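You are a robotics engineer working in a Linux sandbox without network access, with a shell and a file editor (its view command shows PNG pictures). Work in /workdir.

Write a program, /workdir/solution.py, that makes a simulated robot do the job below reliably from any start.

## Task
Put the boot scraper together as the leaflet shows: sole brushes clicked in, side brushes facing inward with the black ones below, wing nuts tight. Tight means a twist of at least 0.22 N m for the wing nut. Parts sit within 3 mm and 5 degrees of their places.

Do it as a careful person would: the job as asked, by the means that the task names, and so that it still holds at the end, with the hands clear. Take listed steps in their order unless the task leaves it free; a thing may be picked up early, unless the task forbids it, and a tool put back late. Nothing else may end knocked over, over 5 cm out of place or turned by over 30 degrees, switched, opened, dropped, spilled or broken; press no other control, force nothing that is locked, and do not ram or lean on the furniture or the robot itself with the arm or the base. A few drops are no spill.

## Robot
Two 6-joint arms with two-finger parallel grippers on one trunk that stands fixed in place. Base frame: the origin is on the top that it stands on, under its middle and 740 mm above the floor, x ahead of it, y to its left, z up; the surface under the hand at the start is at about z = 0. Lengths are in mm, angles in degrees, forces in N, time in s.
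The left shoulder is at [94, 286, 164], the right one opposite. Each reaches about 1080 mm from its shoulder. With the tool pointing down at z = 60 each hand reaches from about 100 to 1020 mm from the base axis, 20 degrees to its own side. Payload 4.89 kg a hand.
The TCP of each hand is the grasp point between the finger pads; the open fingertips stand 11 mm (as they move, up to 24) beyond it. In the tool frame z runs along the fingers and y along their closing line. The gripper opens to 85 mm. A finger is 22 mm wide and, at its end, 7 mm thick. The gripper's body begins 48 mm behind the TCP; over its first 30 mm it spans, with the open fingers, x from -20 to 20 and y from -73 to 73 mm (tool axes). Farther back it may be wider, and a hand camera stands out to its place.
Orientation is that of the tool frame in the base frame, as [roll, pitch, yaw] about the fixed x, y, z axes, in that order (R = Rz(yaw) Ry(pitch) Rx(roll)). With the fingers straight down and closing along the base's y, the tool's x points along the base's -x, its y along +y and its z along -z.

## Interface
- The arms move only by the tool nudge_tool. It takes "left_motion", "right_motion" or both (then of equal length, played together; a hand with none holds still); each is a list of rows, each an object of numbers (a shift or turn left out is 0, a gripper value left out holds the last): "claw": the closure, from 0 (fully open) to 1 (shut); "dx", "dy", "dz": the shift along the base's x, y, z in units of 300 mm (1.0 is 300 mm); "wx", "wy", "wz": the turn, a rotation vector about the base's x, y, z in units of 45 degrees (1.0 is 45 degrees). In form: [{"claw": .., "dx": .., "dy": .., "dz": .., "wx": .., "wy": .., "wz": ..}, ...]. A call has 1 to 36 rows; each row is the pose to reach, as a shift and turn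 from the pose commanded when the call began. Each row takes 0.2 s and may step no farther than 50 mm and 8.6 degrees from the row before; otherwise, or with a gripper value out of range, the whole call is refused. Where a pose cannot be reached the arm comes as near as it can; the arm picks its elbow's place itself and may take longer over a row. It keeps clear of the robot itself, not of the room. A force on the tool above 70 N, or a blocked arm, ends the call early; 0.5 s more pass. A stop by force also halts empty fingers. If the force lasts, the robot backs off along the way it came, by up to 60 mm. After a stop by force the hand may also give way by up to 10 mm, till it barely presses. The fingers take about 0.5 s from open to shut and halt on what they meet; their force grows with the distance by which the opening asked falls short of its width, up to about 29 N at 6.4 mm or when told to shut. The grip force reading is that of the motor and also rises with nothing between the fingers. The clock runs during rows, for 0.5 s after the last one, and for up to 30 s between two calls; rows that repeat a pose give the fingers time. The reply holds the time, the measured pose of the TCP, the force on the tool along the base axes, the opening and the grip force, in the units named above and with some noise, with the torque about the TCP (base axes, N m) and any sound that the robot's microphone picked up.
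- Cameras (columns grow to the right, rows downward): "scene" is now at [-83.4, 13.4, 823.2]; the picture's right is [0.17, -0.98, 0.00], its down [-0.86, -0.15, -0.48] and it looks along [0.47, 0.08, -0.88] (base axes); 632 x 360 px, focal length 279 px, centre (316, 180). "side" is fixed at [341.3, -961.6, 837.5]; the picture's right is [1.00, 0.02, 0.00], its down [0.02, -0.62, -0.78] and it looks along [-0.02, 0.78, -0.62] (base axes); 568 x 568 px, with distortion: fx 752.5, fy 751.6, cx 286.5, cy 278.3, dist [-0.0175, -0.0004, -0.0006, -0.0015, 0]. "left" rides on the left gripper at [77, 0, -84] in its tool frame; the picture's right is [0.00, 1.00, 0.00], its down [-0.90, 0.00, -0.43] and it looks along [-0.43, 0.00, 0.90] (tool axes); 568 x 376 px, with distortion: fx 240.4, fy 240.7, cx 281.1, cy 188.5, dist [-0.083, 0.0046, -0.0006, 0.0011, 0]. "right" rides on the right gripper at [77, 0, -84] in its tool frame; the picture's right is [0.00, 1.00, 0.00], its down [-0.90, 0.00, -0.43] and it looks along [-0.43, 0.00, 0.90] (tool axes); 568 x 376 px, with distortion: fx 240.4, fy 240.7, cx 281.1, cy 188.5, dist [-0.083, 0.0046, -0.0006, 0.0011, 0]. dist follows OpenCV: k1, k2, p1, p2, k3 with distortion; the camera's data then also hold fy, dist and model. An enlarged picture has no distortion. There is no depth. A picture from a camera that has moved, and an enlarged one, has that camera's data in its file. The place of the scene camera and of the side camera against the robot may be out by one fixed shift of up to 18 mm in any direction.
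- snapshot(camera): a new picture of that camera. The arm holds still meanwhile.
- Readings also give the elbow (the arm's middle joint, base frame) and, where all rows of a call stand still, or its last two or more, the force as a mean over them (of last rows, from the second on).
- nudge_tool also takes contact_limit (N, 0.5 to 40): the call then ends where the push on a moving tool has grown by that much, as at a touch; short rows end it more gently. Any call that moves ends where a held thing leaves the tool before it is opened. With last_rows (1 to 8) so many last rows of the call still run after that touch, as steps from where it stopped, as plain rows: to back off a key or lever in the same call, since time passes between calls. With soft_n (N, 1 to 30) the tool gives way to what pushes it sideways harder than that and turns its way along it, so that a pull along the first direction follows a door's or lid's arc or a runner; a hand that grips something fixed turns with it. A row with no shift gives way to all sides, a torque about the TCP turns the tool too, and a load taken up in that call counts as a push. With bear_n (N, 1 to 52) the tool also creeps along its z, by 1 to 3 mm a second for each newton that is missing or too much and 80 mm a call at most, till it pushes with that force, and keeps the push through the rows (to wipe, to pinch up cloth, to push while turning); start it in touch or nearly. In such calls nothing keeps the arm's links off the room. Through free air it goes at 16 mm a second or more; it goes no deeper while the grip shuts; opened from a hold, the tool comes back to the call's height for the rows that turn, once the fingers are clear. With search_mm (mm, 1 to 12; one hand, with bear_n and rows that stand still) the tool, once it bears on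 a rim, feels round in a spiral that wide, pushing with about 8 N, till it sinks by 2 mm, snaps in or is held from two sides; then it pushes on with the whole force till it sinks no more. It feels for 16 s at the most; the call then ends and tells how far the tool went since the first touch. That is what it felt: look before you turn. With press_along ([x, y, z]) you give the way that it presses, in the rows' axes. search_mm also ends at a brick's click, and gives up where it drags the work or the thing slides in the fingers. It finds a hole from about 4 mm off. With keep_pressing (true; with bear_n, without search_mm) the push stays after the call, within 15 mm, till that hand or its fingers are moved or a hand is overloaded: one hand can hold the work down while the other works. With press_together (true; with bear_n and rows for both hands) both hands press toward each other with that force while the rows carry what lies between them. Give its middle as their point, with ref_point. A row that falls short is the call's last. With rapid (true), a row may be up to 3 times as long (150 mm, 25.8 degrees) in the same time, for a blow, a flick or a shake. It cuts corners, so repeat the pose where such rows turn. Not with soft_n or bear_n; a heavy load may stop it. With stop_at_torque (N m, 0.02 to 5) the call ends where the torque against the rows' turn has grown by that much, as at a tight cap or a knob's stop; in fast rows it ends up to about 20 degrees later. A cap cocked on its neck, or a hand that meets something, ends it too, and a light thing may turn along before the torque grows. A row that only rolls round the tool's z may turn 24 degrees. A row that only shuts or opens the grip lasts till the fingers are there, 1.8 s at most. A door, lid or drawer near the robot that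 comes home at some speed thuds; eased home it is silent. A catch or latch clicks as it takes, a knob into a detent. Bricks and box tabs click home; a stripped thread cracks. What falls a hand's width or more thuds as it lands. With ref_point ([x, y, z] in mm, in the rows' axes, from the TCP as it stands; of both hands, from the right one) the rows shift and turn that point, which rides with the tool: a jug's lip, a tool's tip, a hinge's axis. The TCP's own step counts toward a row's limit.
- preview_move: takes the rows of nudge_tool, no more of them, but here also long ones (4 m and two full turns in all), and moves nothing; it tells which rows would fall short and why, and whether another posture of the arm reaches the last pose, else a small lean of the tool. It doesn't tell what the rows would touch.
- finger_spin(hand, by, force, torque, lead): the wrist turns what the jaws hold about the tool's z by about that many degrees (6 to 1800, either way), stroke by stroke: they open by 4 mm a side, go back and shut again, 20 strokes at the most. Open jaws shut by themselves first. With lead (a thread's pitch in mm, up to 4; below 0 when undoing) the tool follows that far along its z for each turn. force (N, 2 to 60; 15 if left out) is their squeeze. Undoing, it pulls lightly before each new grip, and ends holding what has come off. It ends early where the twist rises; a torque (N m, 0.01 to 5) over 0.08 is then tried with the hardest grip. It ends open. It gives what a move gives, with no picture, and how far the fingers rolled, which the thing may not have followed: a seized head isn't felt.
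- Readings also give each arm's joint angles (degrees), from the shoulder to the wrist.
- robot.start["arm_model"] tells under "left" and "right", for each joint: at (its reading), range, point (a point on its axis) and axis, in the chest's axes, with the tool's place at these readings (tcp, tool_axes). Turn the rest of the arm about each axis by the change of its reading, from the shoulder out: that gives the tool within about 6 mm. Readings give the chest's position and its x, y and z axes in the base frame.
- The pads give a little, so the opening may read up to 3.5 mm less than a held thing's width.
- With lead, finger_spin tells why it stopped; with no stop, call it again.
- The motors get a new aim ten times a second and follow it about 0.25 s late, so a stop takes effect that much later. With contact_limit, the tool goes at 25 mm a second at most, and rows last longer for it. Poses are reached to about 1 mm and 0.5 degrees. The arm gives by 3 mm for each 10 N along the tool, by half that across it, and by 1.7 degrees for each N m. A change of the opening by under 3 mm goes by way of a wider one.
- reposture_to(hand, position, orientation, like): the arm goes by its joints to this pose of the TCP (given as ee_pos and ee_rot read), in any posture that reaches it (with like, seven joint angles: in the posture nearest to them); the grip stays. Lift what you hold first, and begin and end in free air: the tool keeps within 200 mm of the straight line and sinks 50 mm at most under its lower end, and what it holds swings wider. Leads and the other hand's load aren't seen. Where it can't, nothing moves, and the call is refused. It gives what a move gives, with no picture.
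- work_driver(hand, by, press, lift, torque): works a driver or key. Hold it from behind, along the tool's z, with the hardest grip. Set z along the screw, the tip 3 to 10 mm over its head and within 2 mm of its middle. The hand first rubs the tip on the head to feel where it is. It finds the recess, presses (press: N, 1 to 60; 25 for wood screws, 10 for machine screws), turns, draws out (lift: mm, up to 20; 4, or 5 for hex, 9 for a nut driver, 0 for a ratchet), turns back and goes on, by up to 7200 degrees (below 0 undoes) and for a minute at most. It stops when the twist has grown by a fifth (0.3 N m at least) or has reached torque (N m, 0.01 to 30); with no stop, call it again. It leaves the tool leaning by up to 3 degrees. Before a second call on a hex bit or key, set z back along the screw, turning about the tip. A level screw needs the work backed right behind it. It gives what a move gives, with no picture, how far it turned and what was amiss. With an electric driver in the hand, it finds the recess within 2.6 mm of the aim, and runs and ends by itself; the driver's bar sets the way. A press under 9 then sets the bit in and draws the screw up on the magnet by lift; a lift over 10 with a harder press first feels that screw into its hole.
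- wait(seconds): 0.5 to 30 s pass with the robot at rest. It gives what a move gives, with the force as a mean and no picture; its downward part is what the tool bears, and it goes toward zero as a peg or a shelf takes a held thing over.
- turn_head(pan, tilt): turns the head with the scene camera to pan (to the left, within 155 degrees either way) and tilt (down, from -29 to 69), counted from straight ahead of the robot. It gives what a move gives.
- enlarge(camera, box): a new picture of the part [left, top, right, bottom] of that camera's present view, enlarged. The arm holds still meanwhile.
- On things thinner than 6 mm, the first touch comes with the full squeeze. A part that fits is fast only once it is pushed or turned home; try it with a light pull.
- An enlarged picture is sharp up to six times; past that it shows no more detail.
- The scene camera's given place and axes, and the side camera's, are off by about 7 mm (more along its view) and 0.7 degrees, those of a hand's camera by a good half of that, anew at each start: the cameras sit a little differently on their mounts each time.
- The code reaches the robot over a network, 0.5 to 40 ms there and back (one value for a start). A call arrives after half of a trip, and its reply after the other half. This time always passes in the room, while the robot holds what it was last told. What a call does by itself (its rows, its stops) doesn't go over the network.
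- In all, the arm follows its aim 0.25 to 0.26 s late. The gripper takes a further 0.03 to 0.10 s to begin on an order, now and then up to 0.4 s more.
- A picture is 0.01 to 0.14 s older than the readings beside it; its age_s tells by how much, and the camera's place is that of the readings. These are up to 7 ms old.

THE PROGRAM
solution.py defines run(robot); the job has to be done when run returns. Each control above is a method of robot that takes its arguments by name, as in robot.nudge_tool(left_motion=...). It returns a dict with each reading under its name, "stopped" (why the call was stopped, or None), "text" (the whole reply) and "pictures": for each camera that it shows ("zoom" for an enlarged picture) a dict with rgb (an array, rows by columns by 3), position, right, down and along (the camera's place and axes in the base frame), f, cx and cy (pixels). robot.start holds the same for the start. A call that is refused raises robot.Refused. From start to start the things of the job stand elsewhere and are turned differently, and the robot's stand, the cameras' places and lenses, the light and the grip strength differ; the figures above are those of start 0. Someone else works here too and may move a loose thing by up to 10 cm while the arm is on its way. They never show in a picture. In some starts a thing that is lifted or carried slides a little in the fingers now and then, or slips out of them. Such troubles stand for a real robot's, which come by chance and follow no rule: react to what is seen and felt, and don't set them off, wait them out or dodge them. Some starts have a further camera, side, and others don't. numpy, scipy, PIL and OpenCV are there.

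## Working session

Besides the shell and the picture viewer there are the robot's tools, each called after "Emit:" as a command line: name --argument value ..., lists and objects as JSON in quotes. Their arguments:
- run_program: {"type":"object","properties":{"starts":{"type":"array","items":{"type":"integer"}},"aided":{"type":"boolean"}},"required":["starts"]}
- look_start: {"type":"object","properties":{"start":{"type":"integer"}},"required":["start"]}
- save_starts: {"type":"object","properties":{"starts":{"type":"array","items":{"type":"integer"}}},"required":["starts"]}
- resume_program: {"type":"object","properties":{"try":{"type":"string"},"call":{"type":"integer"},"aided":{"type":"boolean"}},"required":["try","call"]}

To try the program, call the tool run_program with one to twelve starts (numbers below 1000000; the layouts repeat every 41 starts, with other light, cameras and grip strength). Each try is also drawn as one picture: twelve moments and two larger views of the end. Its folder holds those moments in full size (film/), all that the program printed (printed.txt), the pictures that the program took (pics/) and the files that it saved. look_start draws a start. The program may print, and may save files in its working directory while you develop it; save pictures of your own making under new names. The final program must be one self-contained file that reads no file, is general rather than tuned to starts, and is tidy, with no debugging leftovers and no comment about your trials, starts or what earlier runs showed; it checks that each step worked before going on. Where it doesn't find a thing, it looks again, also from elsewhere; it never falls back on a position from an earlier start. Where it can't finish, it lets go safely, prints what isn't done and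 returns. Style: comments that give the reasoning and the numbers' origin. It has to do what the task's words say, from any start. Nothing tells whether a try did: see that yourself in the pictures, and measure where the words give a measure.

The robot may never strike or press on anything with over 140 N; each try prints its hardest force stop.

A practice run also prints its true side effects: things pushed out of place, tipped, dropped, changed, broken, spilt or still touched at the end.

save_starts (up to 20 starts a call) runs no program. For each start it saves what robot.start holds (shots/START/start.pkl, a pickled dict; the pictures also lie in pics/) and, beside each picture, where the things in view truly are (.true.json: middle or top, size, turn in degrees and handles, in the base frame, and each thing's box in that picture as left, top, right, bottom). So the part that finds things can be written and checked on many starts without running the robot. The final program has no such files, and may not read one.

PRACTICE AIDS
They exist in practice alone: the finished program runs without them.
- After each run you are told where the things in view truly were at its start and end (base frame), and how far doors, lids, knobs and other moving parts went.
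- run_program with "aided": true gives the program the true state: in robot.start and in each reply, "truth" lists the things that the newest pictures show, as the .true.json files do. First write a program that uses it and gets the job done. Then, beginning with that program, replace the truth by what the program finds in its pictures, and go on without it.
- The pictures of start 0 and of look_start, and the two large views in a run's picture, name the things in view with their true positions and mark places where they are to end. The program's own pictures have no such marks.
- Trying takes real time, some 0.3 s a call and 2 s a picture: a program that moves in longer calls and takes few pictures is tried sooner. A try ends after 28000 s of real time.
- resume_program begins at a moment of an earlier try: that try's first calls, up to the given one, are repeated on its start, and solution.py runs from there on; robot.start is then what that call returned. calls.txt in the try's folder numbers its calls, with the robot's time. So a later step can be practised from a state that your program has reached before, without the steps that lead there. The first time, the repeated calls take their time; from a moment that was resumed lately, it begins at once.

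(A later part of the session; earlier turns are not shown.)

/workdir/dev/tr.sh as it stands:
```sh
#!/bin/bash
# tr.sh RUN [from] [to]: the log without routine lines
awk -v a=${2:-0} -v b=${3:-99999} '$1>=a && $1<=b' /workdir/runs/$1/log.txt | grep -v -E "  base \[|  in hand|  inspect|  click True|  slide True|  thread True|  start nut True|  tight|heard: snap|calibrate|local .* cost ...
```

Emit:
run_program --starts '[44,45,46,53,54,57]' --aided true

```text
start 44: the program crashed; ended at 517 s after 282 calls; force stops 0; side effects: bs nut1 is still touched; picture: runs/024_start44/film.png
truly, at the start (base frame, mm): scraper base middle [309.0, 378.0, 50.0], turned -88.0 degrees; scraper bar middle [463.0, 461.0, 21.0], turned -72.0 degrees; stiff side brush middle [275.0, 558.0, 13.0], turned -92.0 degrees; soft side brush middle [364.0, 650.0, 13.0], turned -101.0 degrees; stiff side brush middle [383.0, 103.0, 13.0], turned -91.0 degrees; soft side brush middle [228.0, 185.0, 13.0], turned 85.0 degrees; spacer sleeve middle [255.0, 781.0, 14.0], turned 41.0 degrees; spacer sleeve middle [232.0, 717.0, 14.0], turned 131.0 degrees; spacer sleeve middle [361.0, 163.0, 14.0], turned 44.0 degrees; spacer sleeve middle [506.0, 94.0, 14.0], turned -9.0 degrees; sole brush middle [423.0, 776.0, 18.0], turned -68.0 degrees; sole brush middle [347.0, 29.0, 18.0], turned -101.0 degrees; wing nut middle [494.0, 581.0, 10.0], turned -108.0 degrees; wing nut middle [123.0, 612.0, 10.0], turned -24.0 degrees; wing nut middle [400.0, 214.0, 10.0], turned 106.0 degrees; wing nut middle [634.0, 100.0, 10.0], turned -83.0 degrees
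truly, at the end (base frame, mm): scraper base middle [309.0, 378.0, 50.0], turned -88.0 degrees; scraper bar middle [471.0, 380.0, 21.0], turned 90.0 degrees; stiff side brush middle [126.0, 3.0, 13.0], turned -178.0 degrees; soft side brush middle [364.0, 650.0, 13.0], turned -101.0 degrees; stiff side brush middle [383.0, 103.0, 13.0], turned -91.0 degrees; soft side brush middle [228.0, 185.0, 13.0], turned 85.0 degrees; spacer sleeve middle [255.0, 781.0, 14.0], turned 41.0 degrees; spacer sleeve middle [232.0, 717.0, 14.0], turned 131.0 degrees; spacer sleeve middle [361.0, 163.0, 14.0], turned 44.0 degrees; spacer sleeve middle [506.0, 94.0, 14.0], turned -9.0 degrees; sole brush middle [593.0, 707.0, 18.0], turned 0.0 degrees; sole brush middle [347.0, 29.0, 18.0], turned -101.0 degrees; wing nut middle [494.0, 581.0, 10.0], turned -108.0 degrees; wing nut middle [142.0, 712.0, 183.0], turned 51.0 degrees; wing nut middle [400.0, 214.0, 10.0], turned 106.0 degrees; wing nut middle [634.0, 100.0, 10.0], turned -83.0 degrees
ack side brush, black side brush, yellow side brush, yellow side brush, wing nut, wing nut, wing nut, wing nut.
Traceback (most recent call last):
  File "solution.py", line 411, in ask
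    reply = control(**arguments)
  File "solution.py", line 2175, in f
    r=getattr(s.r,n)(**k); G['n']+=1; G['t']=r.get('time_s',G['t'])
Refused: row 2 steps farther than a row can; nothing moved

The above exception was the direct cause of the following exception:

Traceback (most recent call last):
  File "solution.py", line 2256, in run
    try: _run(Spy(robot))
         ~~~~^^^^^^^^^^^^
  File "solution.py", line 2157, in run
    free_hands(hands)
    ~~~~~~~~~~^^^^^^^
  File "solution.py", line 2107, in free_hands
    put_down(hand)
    ~~~~~~~~^^^^^^
  File "solution.py", line 2212, in new
    try: r=old(*a,**k)
           ~~~^^^^^^^^
  File "solution.py", line 1789, in put_down
    hand.travel(at_height(pose, TRAVEL_Z))
    ~~~~~~~~~~~^^^^^^^^^^^^^^^^^^^^^^^^^^^
  File "solution.py", line 603, in travel
    self._travel(goal, width, self.other.pose)
    ~~~~~~~~~~~~^^^^^^^^^^^^^^^^^^^^^^^^^^^^^^
  File "solution.py", line 616, in _travel
    if needed and not self.line(corner, width, ease=self.room_left(corner)[0] < 2 * MARGIN):
                      ~~~~~~~~~^^^^^^^^^^^^^^^^^^^^^^^^^^^^^^^^^^^^^^^^^^^^^^^^^^^^^^^^^^^^
  File "solution.py", line 463, in line
    return all(self.follow(poses[i:i + 20], width, **options) for i in range(0, len(poses), 20))
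  File "solution.py", line 463, in <genexpr>
    return all(self.follow(poses[i:i + 20], width, **options) for i in range(0, len(poses), 20))
               ~~~~~~~~~~~^^^^^^^^^^^^^^^^^^^^^^^^^^^^^^^^^^^
  File "solution.py", line 425, in follow
    self.read(self.ask(self.robot.nudge_tool, **{self.side + "_motion": rows}, **options))
              ~~~~~~~~^^^^^^^^^^^^^^^^^^^^^^^^^^^^^^^^^^^^^^^^^^^^^^^^^^^^^^^^^^^^^^^^^^^
  File "solution.py", line 413, in ask
    raise Trouble(f"a call was refused: {refusal}") from refusal
<run_path>.Trouble: a call was refused: row 2 steps farther than a row can; nothing moved

start 45: the program ran to its end; ended at 1363 s after 695 calls; force stops 0; side effects: none; picture: runs/024_start45/film.png
truly, at the start (base frame, mm): scraper base middle [325.0, 280.0, 50.0], turned -90.0 degrees; scraper bar middle [468.0, 175.0, 21.0], turned 102.0 degrees; stiff side brush middle [296.0, 494.0, 13.0], turned 87.0 degrees; soft side brush middle [340.0, 577.0, 13.0], turned -94.0 degrees; stiff side brush middle [100.0, 138.0, 13.0], turned -72.0 degrees; soft side brush middle [325.0, 79.0, 13.0], turned 105.0 degrees; spacer sleeve middle [612.0, 530.0, 14.0], turned -18.0 degrees; spacer sleeve middle [202.0, 569.0, 14.0], turned -156.0 degrees; spacer sleeve middle [397.0, 3.0, 14.0], turned 125.0 degrees; spacer sleeve middle [451.0, 36.0, 14.0], turned -72.0 degrees; sole brush middle [412.0, 683.0, 18.0], turned 78.0 degrees; sole brush middle [366.0, -64.0, 18.0], turned -96.0 degrees; wing nut middle [459.0, 435.0, 10.0], turned -72.0 degrees; wing nut middle [466.0, 557.0, 10.0], turned -37.0 degrees; wing nut middle [560.0, 27.0, 10.0], turned 52.0 degrees; wing nut middle [617.0, -30.0, 10.0], turned -87.0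 degrees
truly, at the end (base frame, mm): scraper base middle [325.0, 280.0, 50.0], turned -90.0 degrees; scraper bar middle [471.0, 280.0, 21.0], turned 90.0 degrees; stiff side brush middle [197.0, 304.0, 27.0], turned 84.0 degrees; soft side brush middle [340.0, 577.0, 13.0], turned -94.0 degrees; stiff side brush middle [100.0, 138.0, 13.0], turned -72.0 degrees; soft side brush middle [268.0, 77.0, 13.0], turned 90.0 degrees; spacer sleeve middle [612.0, 530.0, 14.0], turned -18.0 degrees; spacer sleeve middle [202.0, 569.0, 14.0], turned -156.0 degrees; spacer sleeve middle [397.0, 3.0, 14.0], turned 125.0 degrees; spacer sleeve middle [451.0, 36.0, 14.0], turned -72.0 degrees; sole brush middle [412.0, 683.0, 18.0], turned 78.0 degrees; sole brush middle [107.0, 296.0, 18.0], turned -45.0 degrees; wing nut middle [459.0, 435.0, 10.0], turned -72.0 degrees; wing nut middle [466.0, 557.0, 10.0], turned -37.0 degrees; wing nut middle [560.0, 27.0, 10.0], turned 52.0 degrees; wing nut middle [617.0, -30.0, 10.0], turned -87.0 degrees
The boot scraper is put together.

start 46: the program ran to its end; ended at 1339 s after 567 calls; force stops 0; side effects: none; picture: runs/024_start46/film.png
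truly, at the start (base frame, mm): scraper base middle [354.0, 284.0, 50.0], turned -90.0 degrees; scraper bar middle [570.0, 591.0, 21.0], turned -7.0 degrees; stiff side brush middle [349.0, 454.0, 13.0], turned -86.0 degrees; soft side brush middle [387.0, 543.0, 13.0], turned -84.0 degrees; stiff side brush middle [233.0, 14.0, 13.0], turned -101.0 degrees; soft side brush middle [334.0, 107.0, 13.0], turned 95.0 degrees; spacer sleeve middle [355.0, 664.0, 14.0], turned 173.0 degrees; spacer sleeve middle [221.0, 694.0, 14.0], turned 126.0 degrees; spacer sleeve middle [497.0, 329.0, 14.0], turned 2.0 degrees; spacer sleeve middle [430.0, -38.0, 14.0], turned -84.0 degrees; sole brush middle [208.0, 559.0, 18.0], turned -96.0 degrees; sole brush middle [290.0, -81.0, 18.0], turned -87.0 degrees; wing nut middle [493.0, 261.0, 10.0], turned -177.0 degrees; wing nut middle [570.0, 658.0, 10.0], turned 24.0 degrees; wing nut middle [486.0, 32.0, 10.0], turned 147.0 degrees; wing nut middle [553.0, 0.0, 10.0], turned -112.0 degrees
truly, at the end (base frame, mm): scraper base middle [354.0, 284.0, 50.0], turned -90.0 degrees; scraper bar middle [210.0, 233.0, 21.0], turned -100.0 degrees; stiff side brush middle [349.0, 453.0, 13.0], turned -86.0 degrees; soft side brush middle [387.0, 543.0, 13.0], turned -84.0 degrees; stiff side brush middle [124.0, 7.0, 13.0], turned -179.0 degrees; soft side brush middle [201.0, 57.0, 13.0], turned -178.0 degrees; spacer sleeve middle [355.0, 664.0, 14.0], turned 173.0 degrees; spacer sleeve middle [221.0, 694.0, 14.0], turned 126.0 degrees; spacer sleeve middle [497.0, 329.0, 14.0], turned 2.0 degrees; spacer sleeve middle [430.0, -38.0, 14.0], turned -84.0 degrees; sole brush middle [208.0, 559.0, 18.0], turned -96.0 degrees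; sole brush middle [336.0, -35.0, 18.0], turned -45.0 degrees; wing nut middle [493.0, 261.0, 10.0], turned -177.0 degrees; wing nut middle [570.0, 658.0, 10.0], turned 24.0 degrees; wing nut middle [486.0, 32.0, 10.0], turned 147.0 degrees; wing nut middle [553.0, 0.0, 10.0], turned -112.0 degrees
The boot scraper is put together.

start 53: the program ran to its end; ended at 718 s after 362 calls; force stops 0; side effects: none; picture: runs/024_start53/film.png
truly, at the start (base frame, mm): scraper base middle [302.0, 279.0, 50.0], turned -91.0 degrees; scraper bar middle [477.0, 243.0, 21.0], turned 103.0 degrees; stiff side brush middle [317.0, 472.0, 13.0], turned -89.0 degrees; soft side brush middle [323.0, 544.0, 13.0], turned -90.0 degrees; stiff side brush middle [322.0, 16.0, 13.0], turned 87.0 degrees; soft side brush middle [276.0, 101.0, 13.0], turned 92.0 degrees; spacer sleeve middle [385.0, 677.0, 14.0], turned -46.0 degrees; spacer sleeve middle [607.0, 528.0, 14.0], turned -129.0 degrees; spacer sleeve middle [433.0, 121.0, 14.0], turned -176.0 degrees; spacer sleeve middle [519.0, -5.0, 14.0], turned 134.0 degrees; sole brush middle [366.0, 616.0, 18.0], turned -101.0 degrees; sole brush middle [312.0, -86.0, 18.0], turned -94.0 degrees; wing nut middle [253.0, 696.0, 10.0], turned -96.0 degrees; wing nut middle [520.0, 622.0, 10.0], turned 8.0 degrees; wing nut middle [615.0, 8.0, 10.0], turned -172.0 degrees; wing nut middle [449.0, -60.0, 10.0], turned 81.0 degrees
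truly, at the end (base frame, mm): scraper base middle [302.0, 279.0, 50.0], turned -91.0 degrees; scraper bar middle [470.0, 261.0, 21.0], turned 90.0 degrees; stiff side brush middle [317.0, 472.0, 13.0], turned -89.0 degrees; soft side brush middle [323.0, 544.0, 13.0], turned -90.0 degrees; stiff side brush middle [128.0, 610.0, 13.0], turned 176.0 degrees; soft side brush middle [353.0, 4.0, 13.0], turned 177.0 degrees; spacer sleeve middle [385.0, 677.0, 14.0], turned -46.0 degrees; spacer sleeve middle [607.0, 528.0, 14.0], turned -129.0 degrees; spacer sleeve middle [433.0, 121.0, 14.0], turned -176.0 degrees; spacer sleeve middle [519.0, -5.0, 14.0], turned 134.0 degrees; sole brush middle [366.0, 616.0, 18.0], turned -101.0 degrees; sole brush middle [221.0, -2.0, 18.0], turned -88.0 degrees; wing nut middle [253.0, 696.0, 10.0], turned -96.0 degrees; wing nut middle [400.0, 508.0, 10.0], turned -7.0 degrees; wing nut middle [615.0, 8.0, 10.0], turned -172.0 degrees; wing nut middle [449.0, -60.0, 10.0], turned 81.0 degrees
The boot scraper is put together.

start 54: the program ran to its end; ended at 966 s after 457 calls; force stops 0; side effects: none; picture: runs/024_start54/film.png
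truly, at the start (base frame, mm): scraper base middle [287.0, 76.0, 50.0], turned -94.0 degrees; scraper bar middle [470.0, 81.0, 21.0], turned -93.0 degrees; stiff side brush middle [276.0, 255.0, 13.0], turned -92.0 degrees; soft side brush middle [271.0, 345.0, 13.0], turned -94.0 degrees; stiff side brush middle [297.0, -177.0, 13.0], turned 92.0 degrees; soft side brush middle [288.0, -99.0, 13.0], turned 91.0 degrees; spacer sleeve middle [485.0, 458.0, 14.0], turned 64.0 degrees; spacer sleeve middle [526.0, 334.0, 14.0], turned 125.0 degrees; spacer sleeve middle [520.0, -227.0, 14.0], turned 60.0 degrees; spacer sleeve middle [439.0, -144.0, 14.0], turned 161.0 degrees; sole brush middle [325.0, 416.0, 18.0], turned -90.0 degrees; sole brush middle [254.0, -273.0, 18.0], turned -77.0 degrees; wing nut middle [649.0, 354.0, 10.0], turned 161.0 degrees; wing nut middle [377.0, 486.0, 10.0], turned 154.0 degrees; wing nut middle [394.0, -263.0, 10.0], turned -96.0 degrees; wing nut middle [448.0, -206.0, 10.0], turned 56.0 degrees
truly, at the end (base frame, mm): scraper base middle [287.0, 76.0, 50.0], turned -94.0 degrees; scraper bar middle [444.0, 82.0, 21.0], turned -90.0 degrees; stiff side brush middle [295.0, 256.0, 13.0], turned -90.0 degrees; soft side brush middle [124.0, 109.0, 13.0], turned -180.0 degrees; stiff side brush middle [446.0, 306.0, 13.0], turned 180.0 degrees; soft side brush middle [245.0, -119.0, 13.0], turned 90.0 degrees; spacer sleeve middle [485.0, 458.0, 14.0], turned 64.0 degrees; spacer sleeve middle [526.0, 334.0, 14.0], turned 125.0 degrees; spacer sleeve middle [520.0, -227.0, 14.0], turned 60.0 degrees; spacer sleeve middle [439.0, -144.0, 14.0], turned 161.0 degrees; sole brush middle [103.0, -119.0, 24.0], turned -180.0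 degrees; sole brush middle [254.0, -273.0, 18.0], turned -77.0 degrees; wing nut middle [649.0, 354.0, 10.0], turned 161.0 degrees; wing nut middle [377.0, 486.0, 10.0], turned 154.0 degrees; wing nut middle [394.0, -263.0, 10.0], turned -96.0 degrees; wing nut middle [641.0, -294.0, 10.0], turned -88.0 degrees
The boot scraper is put together.

start 57: the program crashed; ended at 681 s after 347 calls; force stops 0; side effects: bs nut3 is still touched; picture: runs/024_start57/film.png
truly, at the start (base frame, mm): scraper base middle [299.0, 174.0, 50.0], turned 172.0 degrees; scraper bar middle [470.0, 154.0, 21.0], turned -92.0 degrees; stiff side brush middle [291.0, 348.0, 13.0], turned -81.0 degrees; soft side brush middle [298.0, 430.0, 13.0], turned 91.0 degrees; stiff side brush middle [322.0, -79.0, 13.0], turned 93.0 degrees; soft side brush middle [270.0, 4.0, 13.0], turned 96.0 degrees; spacer sleeve middle [453.0, 327.0, 14.0], turned -58.0 degrees; spacer sleeve middle [367.0, 604.0, 14.0], turned 27.0 degrees; spacer sleeve middle [502.0, -160.0, 14.0], turned 82.0 degrees; spacer sleeve middle [482.0, -85.0, 14.0], turned -110.0 degrees; sole brush middle [251.0, 553.0, 18.0], turned 40.0 degrees; sole brush middle [310.0, -165.0, 18.0], turned 90.0 degrees; wing nut middle [474.0, 470.0, 10.0], turned 54.0 degrees; wing nut middle [570.0, 492.0, 10.0], turned -115.0 degrees; wing nut middle [615.0, -109.0, 10.0], turned 5.0 degrees; wing nut middle [428.0, -9.0, 10.0], turned -146.0 degrees
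truly, at the end (base frame, mm): scraper base middle [299.0, 174.0, 50.0], turned 172.0 degrees; scraper bar middle [471.0, 181.0, 21.0], turned 90.0 degrees; stiff side brush middle [624.0, -242.0, 13.0], turned -38.0 degrees; soft side brush middle [301.0, 426.0, 13.0], turned 93.0 degrees; stiff side brush middle [119.0, -94.0, 13.0], turned 0.0 degrees; soft side brush middle [270.0, 4.0, 13.0], turned 96.0 degrees; spacer sleeve middle [453.0, 327.0, 14.0], turned -58.0 degrees; spacer sleeve middle [367.0, 604.0, 14.0], turned 27.0 degrees; spacer sleeve middle [502.0, -160.0, 14.0], turned 82.0 degrees; spacer sleeve middle [482.0, -85.0, 14.0], turned -110.0 degrees; sole brush middle [318.0, 331.0, 18.0], turned 91.0 degrees; sole brush middle [310.0, -165.0, 18.0], turned 90.0 degrees; wing nut middle [474.0, 470.0, 10.0], turned 54.0 degrees; wing nut middle [570.0, 492.0, 10.0], turned -115.0 degrees; wing nut middle [346.0, -69.0, 10.0], turned 89.0 degrees; wing nut middle [119.0, 289.0, 163.0], turned 2.0 degrees
Stopped: there is no room to put the wing nut down. Not fitted: sole brush, sole brush, scraper bar, sleeve, sleeve, sleeve, sleeve, black side brush, black side brush, yellow side brush, yellow side brush, wing nut, wing nut, wing nut, wing nut.
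Traceback (most recent call last):
  File "solution.py", line 2256, in run
    try: _run(Spy(robot))
         ~~~~^^^^^^^^^^^^
  File "solution.py", line 2157, in run
    free_hands(hands)
    ~~~~~~~~~~^^^^^^^
  File "solution.py", line 2107, in free_hands
    put_down(hand)
    ~~~~~~~~^^^^^^
  File "solution.py", line 2212, in new
    try: r=old(*a,**k)
           ~~~^^^^^^^^
  File "solution.py", line 1802, in put_down
    raise Trouble(f"there is no room to put the {hand.grip.kind.name} down")
<run_path>.Trouble: there is no room to put the wing nut down
```

```bash
cd /workdir/dev; W=230 ./tr.sh 024_start44 | head -60; echo; W=230 ./tr.sh 024_start53
```

```text
 66 63 survey [736. 836.] 17 [] 15
 66 63 === SCENARIO scraper bar [(40,)]
 66 63 PICK left scraper (463 461 z0 y108) 1.00 o 26 cost 0.00
 85 115 TIPPED scraper bar 40 [170. 56.] 135
 85 115 search scraper bar [170. 56.]
 93 124 round [170. 56.] 120 ['*L.scrape (175 57 z0 y136) 0.95 t-e [ 1.6 -1.1] dz 0.0 yaw -0.2 tilt 90']
 93 124 known ['*L.scrape (175 57 z0 y136) 0.95']
 93 124 CLOSE *L.scrape (175 57 z0 y136) 0.95
 101 136 round [175.4 57.1] 45 ['*L.scrape (175 58 z0 y136) 0.98 t-e [ 0.5 -0.8] dz 0.0 yaw -0.2 tilt 90']
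 101 136 PICK left *L.scrape (175 58 z0 y136) 0.98 o 58 cost -100
 114 176 PUT *E.scrape (470 406 z0 y180) 1.00
 114 176 END? *E.scrape (470 406 z0 y180) 1.00
 116 178 on end *E.scrape (471 406 z0 y360) 1.00 [0.6 0.1] t-e [-0.6 -0.1] dz 0.0 yaw 82.6 tilt 90 (array([470., 406., 65.]), -97.0, 90)
 116 178 PICK left *E.scrape (471 406 z0 y360) 1.00 o 60 cost 0
 129 216 PUT *E.scrape (445 381 z0 y315) 1.00
 129 216 END? *E.scrape (445 381 z0 y315) 1.00
 131 217 on end *E.scrape (443 380 z0 y315) 1.00 [-1.7 -0.6] t-e [-0.7 0.2] dz 0.0 yaw -6.7 tilt 90 (array([443., 381., 65.]), 128.0, 90)
 131 217 PICK left *E.scrape (443 380 z0 y315) 1.00 o 28 cost -100
 143 262 PUT *scraper (470 381 z0 y90) 1.00
 143 262 CLOSE *scraper (470 381 z0 y90) 1.00
 151 269 round [470. 381.] 45 ['*scraper (471 379 z0 y89) 1.00 t-e [ 1.5 -0.4] dz 0.0 yaw 0.6 tilt 0']
 151 269 RIGHTED in 4
 151 269 === SCENARIO black side brush [(65,)]
 151 269 PICK left black si (275 554 z0 y178) 0.78 o 67 cost 0.00
 164 306 TIPPED black side brush 65 [145. 6.] 90
 164 306 search black side brush [145. 6.]
 172 313 round [145. 6.] 120 ['*black si (125 2 z0 y92) 0.87 t-e [ 1. -0.6] dz 0.0 yaw -0.2 tilt 3', '*L.black (52 22 z0 y159) 0.55 true-est [-76.3 -8.6] dz -13.5 yaw -67.0 tilt 3']
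 172 313 known ['*black si (125 2 z0 y92) 0.87', 'black si (383 102 z0 y179) 0.70']
 172 313 CLOSE *black si (125 2 z0 y92) 0.87
 180 326 round [125.4 1.9] 45 ['*black si (125 3 z0 y92) 0.90 t-e [ 0.4 -1.1] dz 0.0 yaw -0.3 tilt 3', '*L.black (79 -12 z0 y142) 0.33 true-est [-27.4 -40.8] dz -13.5 yaw -49.8 tilt 3']
 180 326 RIGHTED in 1
 180 326 === SCENARIO sole brush [(-55,), (-55,)]
 180 326 PICK left sole bru (424 775 z0 y22) 0.95 o 50 cost 0.00
 195 365 TIPPED sole brush -55 [570. 706.] 90
 203 379 round [570. 706.] 60 ['*sole bru (595 706 z0 y90) 0.96 t-e [0.5 1.7] dz 0.0 yaw 0.2 tilt 0']
 203 379 search sole brush [570. 706.]
 211 387 round [570. 706.] 120 ['*sole bru (595 707 z0 y90) 0.95 t-e [0.4 1.8] dz 0.0 yaw 0.1 tilt 0']
 211 387 known ['*sole bru (595 707 z0 y90) 0.95', 'sole bru (350 34 z0 y172) 0.92']
 211 387 CLOSE *sole bru (595 707 z0 y90) 0.95
 219 397 round [594.8 706.6] 45 ['*sole bru (595 707 z0 y90) 0.94 t-e [0.4 2.2] dz 0.0 yaw -0.2 tilt 0']
 219 397 RIGHTED in 1
 219 397 === SCENARIO wing nut [(-90, (270, 45)), (-90, (270, 45))]
 219 397 TIP no grip
 219 397 PICK left wing nut (123 610 z0 y157) 1.00 o 53 cost 0.00
 236 442 TIPPED wing nut -90 [120. 281.] 180
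 244 452 round [120. 281.] 60 ['*L.wing n (120 265 z0 y180) 0.98 t-e [ 0.2 -0. ] dz -1.5 yaw -0.3 tilt 122']
 244 452 TIP no grip
 244 452 search wing nut [120. 281.]
 252 462 round [120. 281.] 120 ['*L.wing n (120 265 z0 y181) 0.94 t-e [-0.2 -0.3] dz -1.5 yaw -1.2 tilt 122', '*wing nut (169 202 z20 y144) 0.54 true-est [ 76.4 -21.8] dz -23.1 yaw 36.4 tilt 122']
 252 462 known ['wing nut (633 98 z0 y97) 1.00', 'wing nut (399 212 z0 y106) 0.99', '*L.wing n (120 265 z0 y181) 0.94', 'wing nut (495 581 z0 y74) 0.81']
 252 462 CLOSE *L.wing n (120 265 z0 y181) 0.94
 260 473 round [119.8 264.7] 45 ['*L.wing n (121 265 z0 y181) 0.97 t-e [0.9 0.2] dz -1.5 yaw -1.1 tilt 122']
 260 473 PICK left *L.wing n (121 265 z0 y181) 0.97 o 55 cost -93.98
 270 508 T put_down : a call was refused: row 2 steps farther than a row can; nothing moved
 270 508 T put_down : a call was refused: row 2 steps farther than a row can; nothing moved
 270 508 T put_down : a call was refused: row 2 steps farther than a row can; nothing moved
 270 508 T put_down : a call was refused: row 2 steps farther than a row can; nothing moved
 270 508 T put_down : a call was refused: row 2 steps farther than a row can; nothing moved
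 270 508 T put_down : a call was refused: row 2 steps farther than a row can; nothing moved
 270 508 T put_down : a call was refused: row 2 steps farther than a row can; nothing moved

 69 63 survey [736. 736.] 13 [] 15
 69 63 === SCENARIO scraper bar [(40,)]
 69 63 PICK left scraper (478 241 z0 y103) 0.99 o 26 cost 0.00
 82 110 TIPPED scraper bar 40 [120. 206.] 90
 82 110 search scraper bar [120. 206.]
 90 119 round [120. 206.] 120 ['*L.scrape (126 206 z0 y90) 0.91 t-e [1.5 1.7] dz 0.0 yaw 0.2 tilt 90']
 90 119 known ['*L.scrape (126 206 z0 y90) 0.91']
 90 119 CLOSE *L.scrape (126 206 z0 y90) 0.91
 98 136 round [125.7 205.5] 45 ['*L.scrape (125 206 z0 y90) 0.95 t-e [1.3 0.7] dz 0.0 yaw 0.4 tilt 90']
 98 136 PICK left *L.scrape (125 206 z0 y90) 0.95 o 58 cost -100
 106 164 ! ['heard: thud'] stopped in row 10 (left hand): the held thing left the tool; the commanded pose is now the measured one
 107 165 T put_down : the scraper bar has slipped out of the fingers
 107 165 search scraper bar [440.4 396.2]
 116 175 round [440.4 396.2] 120 ['*L.scrape (486 401 z0 y59) 0.91 t-e [ 1.8 -0.6] dz 0.0 yaw -0.2 tilt 90']
 116 175 known ['*L.scrape (486 401 z0 y59) 0.91']
 116 175 CLOSE *L.scrape (486 401 z0 y59) 0.91
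 124 192 round [485.6 400.8] 45 ['*L.scrape (487 401 z0 y59) 0.94 t-e [1.2 0.6] dz 0.0 yaw -0.3 tilt 90']
 124 192 PICK left *L.scrape (487 401 z0 y59) 0.94 o 58 cost -91.36
 137 231 PUT *E.scrape (445 406 z0 y45) 1.00
 137 231 END? *E.scrape (445 406 z0 y45) 1.00
 139 233 on end *E.scrape (445 405 z0 y225) 1.00 [-0. -1.2] t-e [-0.9 -0.9] dz 0.0 yaw -83.0 tilt 90 (array([445., 406., 65.]), 142.0, 90)
 139 233 PICK left *E.scrape (445 405 z0 y225) 1.00 o 60 cost 0
 152 272 PUT *E.scrape (445 281 z0 y315) 1.00
 152 272 END? *E.scrape (445 281 z0 y315) 1.00
 154 273 on end *E.scrape (445 280 z0 y314) 1.00 [-0.4 -1.1] t-e [-1.2 0.4] dz 0.0 yaw -82.5 tilt 90 (array([444., 281., 65.]), -128.0, 90)
 154 273 PICK left *E.scrape (445 280 z0 y314) 1.00 o 28 cost -92.23
 166 314 PUT *scraper (470 256 z0 y90) 1.00
 166 314 CLOSE *scraper (470 256 z0 y90) 1.00
 174 321 round [470. 256.] 45 ['*scraper (470 254 z0 y90) 1.00 t-e [0.5 0.1] dz 0.0 yaw 0.2 tilt 0']
 174 321 RIGHTED in 5
 174 321 === SCENARIO black side brush [(65,)]
 174 321 PICK left black si (320 17 z0 y356) 0.92 o 67 cost 0.00
 190 363 TIPPED black side brush 65 [145. 606.] 90
 190 363 search black side brush [145. 606.]
 198 374 round [145. 606.] 120 ['*black si (127 610 z0 y86) 0.88 t-e [-0. -1.3] dz 0.0 yaw 0.5 tilt 0']
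 198 374 known ['*black si (127 610 z0 y86) 0.88', 'black si (315 470 z0 y180) 0.62']
 198 374 CLOSE *black si (127 610 z0 y86) 0.88
 206 389 round [126.7 610.1] 45 ['*black si (126 609 z0 y85) 0.91 t-e [ 0.8 -1.7] dz 0.0 yaw 0.7 tilt 0']
 206 389 RIGHTED in 1
 206 389 === SCENARIO sole brush [(-55,), (-55,)]
 206 389 PICK left sole bru (313 -88 z0 y175) 0.92 o 50 cost 0.00
 226 438 TIPPED sole brush -55 [220. -19.] 180
 234 448 round [220. -19.] 60 ['*sole bru (220 -1 z0 y1) 0.89 t-e [ 0.7 -0.9] dz 0.0 yaw 0.5 tilt 0']
 234 448 search sole brush [220. -19.]
 242 460 round [220. -19.] 120 ['*sole bru (221 -1 z0 y2) 0.87 t-e [ 0.4 -0.8] dz 0.0 yaw 0.4 tilt 0']
 242 460 known ['sole bru (363 617 z0 y169) 0.88', '*sole bru (221 -1 z0 y2) 0.87']
 242 460 CLOSE *sole bru (221 -1 z0 y2) 0.87
 250 472 round [220.6 -1.3] 45 ['*sole bru (221 -1 z0 y2) 0.86 t-e [ 0.3 -0.6] dz 0.0 yaw 0.4 tilt 0']
 250 472 RIGHTED in 1
 250 472 === SCENARIO wing nut [(-90, (270, 45)), (-90, (270, 45))]
 250 472 PICK left wing nut (520 620 z0 y8) 1.00 o 53 cost 0.00
 263 499 ! ['heard: thud'] stopped in row 9 (left hand): the held thing left the tool; the commanded pose is now the measured one
 264 500 SCENARIO TROUBLE the wing nut has slipped out of the fingers
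 264 500 === SCENARIO scraper bar [(-40,)]
 264 500 PICK left scraper (470 254 z0 y90) 1.00 o 26 cost 0.00
 278 540 TIPPED scraper bar -40 [120. 206.] 270
 278 540 search scraper bar [120. 206.]
 286 548 round [120. 206.] 120 ['*L.scrape (121 204 z0 y91) 0.83 t-e [ 0.6 -0.8] dz 0.0 yaw 0.4 tilt 90']
 286 548 known ['*L.scrape (121 204 z0 y91) 0.83']
 286 548 CLOSE *L.scrape (121 204 z0 y91) 0.83
 294 562 round [121.2 204.4] 45 ['*L.scrape (123 203 z0 y90) 0.94 t-e [1.6 0.5] dz 0.0 yaw 0.7 tilt 90']
 294 562 PICK left *L.scrape (123 203 z0 y90) 0.94 o 58 cost -100
 308 606 PUT *E.scrape (445 406 z0 y45) 1.00
 308 606 END? *E.scrape (445 406 z0 y45) 1.00
 310 608 on end *E.scrape (446 404 z0 y44) 1.00 [ 0.6 -1.7] t-e [0.7 0.2] dz 0.0 yaw 30.8 tilt 90 (array([446., 405., 65.]), -105.0, 90)
 310 608 PICK left *E.scrape (446 404 z0 y44) 1.00 o 28 cost -100
 322 647 PUT *scraper (470 256 z0 y90) 1.00
 322 647 CLOSE *scraper (470 256 z0 y90) 1.00
 330 655 round [470. 256.] 45 ['*scraper (470 260 z0 y90) 1.00 t-e [ 1.1 -0.1] dz 0.0 yaw 0.3 tilt 0']
 330 655 RIGHTED in 3
 330 655 === SCENARIO yellow side brush [(65,)]
 330 655 PICK left yellow s (276 100 z0 y2) 0.94 o 67 cost 0.00
 345 694 TIPPED yellow side brush 65 [370. 6.] 90
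 345 694 search yellow side brush [370. 6.]
 353 702 round [370. 6.] 120 ['*yellow s (353 3 z0 y87) 0.84 t-e [0.7 0.2] dz 0.0 yaw 0.5 tilt 3']
 353 702 known ['*yellow s (353 3 z0 y87) 0.84', 'yellow s (321 544 z0 y178) 0.60']
 353 702 CLOSE *yellow s (353 3 z0 y87) 0.84
 361 713 round [353.2 3.3] 45 ['*yellow s (353 3 z0 y86) 0.87 t-e [ 1.2 -0.2] dz 0.0 yaw 0.7 tilt 3']
 361 713 RIGHTED in 1
 362 718 END cpu 131.95 real 956.93 pics 118
```

```bash
cd /workdir/dev; for s in 45 46; do W=190 ./tr.sh 024_start$s | grep -v -E " known| search|CLOSE|END\?" | sed -E "s/', '\*.*//"; echo; done
```

```text
 75 66 survey [736. 736.] 15 [] 15
 75 66 === SCENARIO scraper bar [(40,)]
 75 66 PICK left scraper (467 175 z0 y103) 1.00 o 26 cost 0.00
 91 116 TIPPED scraper bar 40 [120. 281.] 45
 99 127 round [120. 281.] 120 ['*L.scrape (123 277 z0 y45) 0.98 t-e [0.2 0.7] dz 0.0 yaw 0.4 tilt 90']
 107 138 round [123.3 277.3] 45 ['*L.scrape (122 279 z0 y45) 0.98 t-e [ 0.1 -0.8] dz 0.0 yaw 0.1 tilt 90']
 112 159 SHOVE True *L.scrape (122 279 z0 y45) 0.98
 120 168 round [102.2 256.2] 45 ['*L.scrape (104 259 z0 y45) 0.98 t-e [ 0.3 -0.3] dz 0.0 yaw 0.1 tilt 90']
 120 168 PICK left *L.scrape (104 259 z0 y45) 0.98 o 58 cost -64.85
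 134 210 PUT *E.scrape (170 281 z0 y270) 1.00
 136 212 on end *E.scrape (164 281 z0 y271) 1.00 [-6.1 -0.4] t-e [0.6 0.1] dz 0.0 yaw 73.3 tilt 90 (array([164., 280., 65.]), 164.0, 90)
 136 212 PICK left *E.scrape (164 281 z0 y271) 1.00 o 28 cost -100
 148 252 PUT *scraper (470 281 z0 y270) 1.00
 156 259 round [470. 281.] 45 ['*scraper (470 282 z0 y90) 0.96 t-e [-0.3 -0.1] dz 0.0 yaw 0.0 tilt 0']
 156 259 RIGHTED in 4
 156 259 === SCENARIO black side brush [(65,)]
 156 259 PICK left black si (295 498 z0 y356) 0.81 o 67 cost 0.00
 176 300 TIPPED black side brush 65 [120. 306.] 315
 184 309 round [120. 306.] 120 []
 192 323 round [324.1 280.4] 170 ['*black si (204 305 z6 y286) 0.31 t-e [ -1.5 -10.9] dz 8.0 yaw -0.1 tilt 90']
 222 373 round [ 720.7 -223.2] 45 []
 222 373 T look_closely : the black side brush is not where it seemed to be
 230 382 round [ 720.7 -223.2] 120 []
 243 406 round [324.1 280.4] 170 []
 254 430 round [717.5 554.1] 45 []
 254 430 T look_closely : the black side brush is not where it seemed to be
 262 443 round [717.5 554.1] 120 []
 273 462 round [324.1 280.4] 170 []
 306 518 round [ 725.5 -234. ] 45 []
 306 518 T look_closely : the black side brush is not where it seemed to be
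 313 528 round [ 725.5 -234. ] 120 []
 326 551 round [324.1 280.4] 170 []
 360 603 round [722.5 564.2] 45 []
 360 603 T look_closely : the black side brush is not where it seemed to be
 368 618 round [722.5 564.2] 120 []
 379 636 round [324.1 280.4] 170 ['*black si (204 306 z6 y286) 0.32 t-e [ -0.2 -11.2] dz 7.9 yaw -0.2 tilt 90']
 404 677 round [ 51.4 -18.8] 45 ['*L.black (49 13 z0 y47) 0.57 t-e [126. 48.3] dz -13.5 yaw -28.6 tilt 0']
 414 694 round [48.6 13.3] 45 ['*L.black (51 13 z11 y156) 0.53 t-e [ 6.1 -134.4] dz -24.6 yaw 41.9 tilt 0']
 414 694 PICK left *L.black (51 13 z11 y156) 0.53 o 42 cost 80.00
 420 715 T pick_up : the fingers did not close on the black side brush
 431 735 round [51.2 12.6] 120 ['*L.black (48 13 z17 y153) 0.51 t-e [ 10.5 -134.7] dz -31.0 yaw 45.1 tilt 0
 441 752 round [47.9 13.3] 45 ['*L.black (50 13 z6 y43) 0.48 t-e [122.1 57.1] dz -19.2 yaw -25.4 tilt 0
 441 752 PICK left *L.black (50 13 z6 y43) 0.48 o 42 cost 94.26
 447 772 T pick_up : the fingers did not close on the black side brush
 458 787 round [50.4 12.6] 120 ['*L.black (-52 20 z0 y15) 0.54 t-e [177.2 75. ] dz -13.5 yaw 3.1 tilt 0
 475 826 round [-52. 19.9] 45 ['*L.black (-48 20 z0 y15) 0.61 t-e [173.2 77.2] dz -13.5 yaw 3.4 tilt 0
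 475 826 SHOVE False *L.black (-48 20 z0 y15) 0.61
 492 864 round [-48.2 19.7] 120 ['*L.black (-52 17 z0 y19) 0.54 t-e [182.6 65.8] dz -13.5 yaw -0.6 tilt 0
 509 925 round [-52.1 17.4] 45 ['*L.black (-49 17 z0 y21) 0.57 t-e [181.9 60.4] dz -13.5 yaw -2.7 tilt 0']
 509 925 SHOVE False *L.black (-49 17 z0 y21) 0.57
 525 963 round [-48.7 17. ] 120 ['*L.black (-51 22 z0 y14) 0.60 t-e [174.5 76.7] dz -13.5 yaw 4.3 tilt 0
 542 1007 round [-51.4 22.3] 45 ['*L.black (-51 19 z0 y17) 0.60 t-e [180. 69.] dz -13.5 yaw 0.7 tilt 0']
 542 1007 SHOVE False *L.black (-51 19 z0 y17) 0.60
 542 1007 GAVE UP
 542 1007 === SCENARIO sole brush [(-55,), (-55,)]
 542 1007 TIP no grip
 542 1007 PICK left sole bru (366 -59 z0 y174) 0.98 o 50 cost 0.00
 559 1057 TIPPED sole brush -55 [120. 281.] 225
 568 1068 round [120. 281.] 60 ['*sole bru (106 299 z0 y46) 0.95 t-e [-1.4 -2.6] dz 0.0 yaw -0.7 tilt 0
 578 1088 round [120. 281.] 120 ['*sole bru (106 299 z0 y46) 0.96 t-e [-1.5 -2.6] dz 0.0 yaw -0.6 tilt 0
 588 1118 round [106.2 298.9] 45 ['*sole bru (106 299 z0 y46) 0.92 t-e [-1.4 -2.7] dz 0.0 yaw -0.7 tilt 0']
 588 1118 RIGHTED in 1
 588 1118 === SCENARIO wing nut [(-90, (270, 45)), (-90, (270, 45))]
 588 1118 TIP no grip
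 588 1118 TIP no grip
 588 1118 TIP no grip
 588 1118 TIP no grip
 588 1118 === SCENARIO scraper bar [(-40,)]
 588 1118 PICK left scraper (470 282 z0 y90) 1.00 o 26 cost 0.00
 606 1160 TIPPED scraper bar -40 [270. 481.] 0
 616 1172 round [270. 481.] 120 ['*L.scrape (270 482 z0 y6) 0.94 t-e [ 0. -0.] dz 0.0 yaw -0.3 tilt 90']
 625 1189 round [270. 482.] 45 ['*L.scrape (269 483 z0 y6) 0.96 t-e [ 0.5 -1.4] dz 0.0 yaw 0.5 tilt 90']
 625 1189 PICK left *L.scrape (269 483 z0 y6) 0.96 o 58 cost -100
 640 1237 PUT *E.scrape (195 81 z0 y270) 1.00
 642 1239 on end *E.scrape (194 81 z0 y270) 1.00 [-0.5 0.3] t-e [0.3 0.5] dz 0.0 yaw 80.8 tilt 90 (array([195., 81., 65.]), 171.0, 90)
 642 1239 PICK left *E.scrape (194 81 z0 y270) 1.00 o 28 cost -100
 655 1286 PUT *scraper (470 281 z0 y90) 1.00
 663 1294 round [470. 281.] 45 ['*scraper (471 281 z0 y90) 0.99 t-e [-1.3 -0.2] dz 0.0 yaw 0.3 tilt 0']
 663 1294 RIGHTED in 3
 663 1294 === SCENARIO yellow side brush [(65,)]
 663 1294 PICK left yellow s (326 81 z0 y15) 0.93 o 67 cost 0.00
 678 1332 TIPPED yellow side brush 65 [270. 56.] 0
 686 1340 round [270. 56.] 120 ['*yellow s (268 78 z0 y1) 0.91 t-e [-0.1 -0.7] dz 0.0 yaw -1.0 tilt 3']
 694 1357 round [268.1 77.7] 45 ['*yellow s (268 78 z0 y1) 0.94 t-e [-0.1 -0.6] dz 0.0 yaw -0.8 tilt 3']
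 694 1357 RIGHTED in 1
 695 1363 END cpu 322.60 real 1842.50 pics 263

 74 67 survey [736. 736.] 17 [] 15
 74 67 === SCENARIO scraper bar [(40,)]
 74 67 PICK left scraper (570 590 z0 y173) 1.00 o 26 cost 0.00
 89 118 TIPPED scraper bar 40 [145. 231.] 90
 97 126 round [145. 231.] 120 ['*L.scrape (147 231 z0 y89) 0.91 t-e [1.3 1.1] dz 0.0 yaw 0.7 tilt 90']
 105 144 round [147.1 230.7] 45 ['*L.scrape (146 231 z0 y90) 1.00 t-e [1. 0.1] dz 0.0 yaw 0.3 tilt 90']
 105 144 PICK left *L.scrape (146 231 z0 y90) 1.00 o 58 cost -100
 110 161 T pick_up : the fingers did not close on the scraper bar
 120 174 round [146.1 231. ] 120 ['*L.scrape (201 248 z0 y89) 0.96 t-e [1.5 0.7] dz 0.0 yaw 0.7 tilt 90']
 128 191 round [200.7 247.5] 45 ['*L.scrape (200 248 z0 y90) 1.00 t-e [ 1.2 -0.3] dz 0.0 yaw 0.3 tilt 90']
 128 191 PICK left *L.scrape (200 248 z0 y90) 1.00 o 58 cost -89.97
 140 230 PUT *E.scrape (145 281 z0 y225) 1.00
 142 233 on end *E.scrape (144 281 z0 y224) 1.00 [-0.7 0.3] t-e [ 0.4 -0.1] dz 0.0 yaw -82.5 tilt 90 (array([144., 281., 65.]), 142.0, 90)
 142 233 PICK left *E.scrape (144 281 z0 y224) 1.00 o 28 cost -100
 155 277 PUT *scraper (170 206 z0 y90) 1.00
 164 288 round [170. 206.] 45 ['*scraper (170 205 z0 y90) 1.00 t-e [0.7 0.2] dz 0.0 yaw 0.2 tilt 0']
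 164 288 RIGHTED in 4
 164 288 === SCENARIO black side brush [(65,)]
 164 288 PICK left black si (232 9 z0 y168) 0.73 o 67 cost 0.00
 179 333 TIPPED black side brush 65 [145. 6.] 90
 187 342 round [145. 6.] 120 ['*black si (123 8 z0 y91) 0.85 t-e [-0.9 -1.1] dz 0.0 yaw 0.4 tilt 3
 195 356 round [122.9 7.9] 45 ['*black si (124 8 z0 y91) 0.87 t-e [-0.9 -0.4] dz 0.0 yaw 0.3 tilt 3
 204 368 round [50.4 20.7] 45 ['*L.black (59 8 z26 y154) 0.47 t-e [-58.8 -28.6] dz -39.5 yaw -62.5 tilt 3
 204 368 PICK left *L.black (59 8 z26 y154) 0.47 o 42 cost 69.56
 209 387 T pick_up : the fingers did not close on the black side brush
 221 409 round [58.6 7.6] 120 ['*L.black (-52 20 z0 y4) 0.56 t-e [174.6 -26.2] dz -13.5 yaw 86.8 tilt 3
 232 462 round [-52. 20.2] 45 ['*L.black (-50 20 z0 y19) 0.63 t-e [159.7 -69.1] dz -13.5 yaw 71.8 tilt 3
 232 462 SHOVE False *L.black (-50 20 z0 y19) 0.63
 249 499 round [-49.5 19.6] 120 ['*L.black (-52 20 z0 y11) 0.59 t-e [170.7 -45.5] dz -13.5 yaw 80.3 tilt 3
 260 549 round [-52.1 20.1] 45 ['*L.black (-49 20 z0 y19) 0.63 t-e [159.7 -68.8] dz -13.5 yaw 71.8 tilt 3
 260 549 SHOVE False *L.black (-49 20 z0 y19) 0.63
 277 583 round [-49.4 19.6] 120 ['*L.black (-52 20 z0 y11) 0.60 t-e [170.1 -45.9] dz -13.5 yaw 80.1 tilt 3
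 288 628 round [-51.8 19.9] 45 ['*L.black (-49 20 z0 y16) 0.63 t-e [161.8 -61.3] dz -13.5 yaw 74.5 tilt 3
 288 628 SHOVE False *L.black (-49 20 z0 y16) 0.63
 304 661 round [-48.6 19.8] 120 ['*L.black (-51 21 z0 y11) 0.60 t-e [169.6 -46.3] dz -13.5 yaw 80.3 tilt 3
 315 707 round [-51.2 20.9] 45 ['*L.black (-51 20 z0 y11) 0.61 t-e [169.2 -47.5] dz -13.5 yaw 79.6 tilt 3']
 315 707 SHOVE False *L.black (-51 20 z0 y11) 0.61
 331 741 round [-51.2 20.1] 120 ['*L.black (-50 19 z0 y14) 0.62 t-e [165.9 -53.7] dz -13.5 yaw 77.0 tilt 3
 347 799 round [-50. 18.9] 45 ['*L.black (-50 21 z0 y10) 0.56 t-e [169.6 -42.9] dz -13.5 yaw 81.3 tilt 3
 347 799 SHOVE False *L.black (-50 21 z0 y10) 0.56
 363 835 round [-50.4 20.7] 120 ['*L.black (-49 21 z0 y11) 0.60 t-e [167.4 -45.5] dz -13.5 yaw 80.3 tilt 3
 379 873 round [-48.9 20.6] 45 ['*L.black (-50 20 z0 y14) 0.59 t-e [165.3 -54.7] dz -13.5 yaw 77.0 tilt 3']
 379 873 SHOVE False *L.black (-50 20 z0 y14) 0.59
 395 909 round [-49.6 20. ] 120 ['*L.black (-52 21 z0 y11) 0.60 t-e [170. -46.1] dz -13.5 yaw 80.3 tilt 3
 406 966 round [-51.6 20.7] 45 ['*L.black (-49 20 z0 y19) 0.63 t-e [159.2 -69.2] dz -13.5 yaw 71.8 tilt 3']
 406 966 SHOVE False *L.black (-49 20 z0 y19) 0.63
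 406 966 GAVE UP
 406 966 === SCENARIO sole brush [(-55,), (-55,)]
 406 966 TIP no grip
 406 966 PICK left sole bru (290 -81 z0 y2) 0.92 o 50 cost 0.00
 421 1010 TIPPED sole brush -55 [320. -19.] 45
 429 1019 round [320. -19.] 60 ['*sole bru (336 -33 z0 y44) 0.88 t-e [-1.2 -1.7] dz 0.0 yaw 0.5 tilt 0']
 437 1030 round [320. -19.] 120 ['*sole bru (336 -33 z0 y45) 0.86 t-e [-1.5 -1.5] dz 0.0 yaw 0.3 tilt 0']
 445 1042 round [336. -32.9] 45 ['*sole bru (336 -33 z0 y45) 0.89 t-e [-1.6 -1.5] dz 0.0 yaw 0.1 tilt 0']
 445 1042 RIGHTED in 1
 445 1042 === SCENARIO wing nut [(-90, (270, 45)), (-90, (270, 45))]
 445 1042 TIP no grip
 445 1042 TIP no grip
 445 1042 TIP no grip
 445 1042 TIP no grip
 445 1042 === SCENARIO scraper bar [(-40,)]
 445 1042 PICK left scraper (170 205 z0 y90) 1.00 o 26 cost 0.00
 459 1082 TIPPED scraper bar -40 [145. 231.] 270
 467 1092 round [145. 231.] 120 ['*L.scrape (138 212 z0 y111) 0.96 t-e [-0.4 -1.1] dz 0.0 yaw -0.5 tilt 90']
 475 1112 round [137.8 212. ] 45 ['*L.scrape (139 212 z0 y112) 0.98 t-e [ 0.4 -0.1] dz 0.0 yaw -0.7 tilt 90']
 475 1112 PICK left *L.scrape (139 212 z0 y112) 0.98 o 58 cost -100
 489 1155 PUT *E.scrape (170 306 z0 y270) 1.00
 491 1157 on end *E.scrape (166 306 z0 y270) 1.00 [-3.6 0.2] t-e [0.2 0.6] dz 0.0 yaw 76.2 tilt 90 (array([167., 306., 65.]), 166.0, 90)
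 491 1157 PICK left *E.scrape (166 306 z0 y270) 1.00 o 28 cost -100
 505 1205 PUT *scraper (320 456 z0 y180) 1.00
 513 1216 round [320. 456.] 45 ['*scraper (321 452 z21 y-1) 0.82 t-e [-0.1 2. ] dz 5.0 yaw 0.6 tilt 0']
 513 1216 PICK left *scraper (321 452 z21 y-1) 0.82 o 30 cost 0
 520 1242 ! ['heard: thud'] None
 521 1242 ! [] stopped in row 2 (left hand): the held thing left the tool; the commanded pose is now the measured one
 521 1242 T put_down : the scraper bar has slipped out of the fingers
 529 1251 round [195.4 206.7] 120 ['*scraper (211 233 z0 y80) 1.00 t-e [0.1 0.6] dz 0.0 yaw -0.2 tilt 0']
 537 1266 round [210.6 232.8] 45 ['*scraper (210 233 z0 y80) 1.00 t-e [-0.2 0.1] dz 0.0 yaw -0.3 tilt 0']
 537 1266 RIGHTED in 4
 537 1266 === SCENARIO yellow side brush [(65,)]
 537 1266 PICK left yellow s (333 107 z0 y5) 0.86 o 67 cost 0.00
 550 1308 TIPPED yellow side brush 65 [220. 56.] 90
 558 1317 round [220. 56.] 120 ['*yellow s (201 59 z0 y92) 0.87 t-e [-2.2 -0.4] dz 0.0 yaw 0.2 tilt 3']
 566 1333 round [200.5 59.2] 45 ['*yellow s (200 58 z0 y92) 0.85 t-e [-0.9 -0.9] dz 0.0 yaw 0.4 tilt 3']
 566 1333 RIGHTED in 1
 567 1339 END cpu 389.81 real 1752.49 pics 183
```

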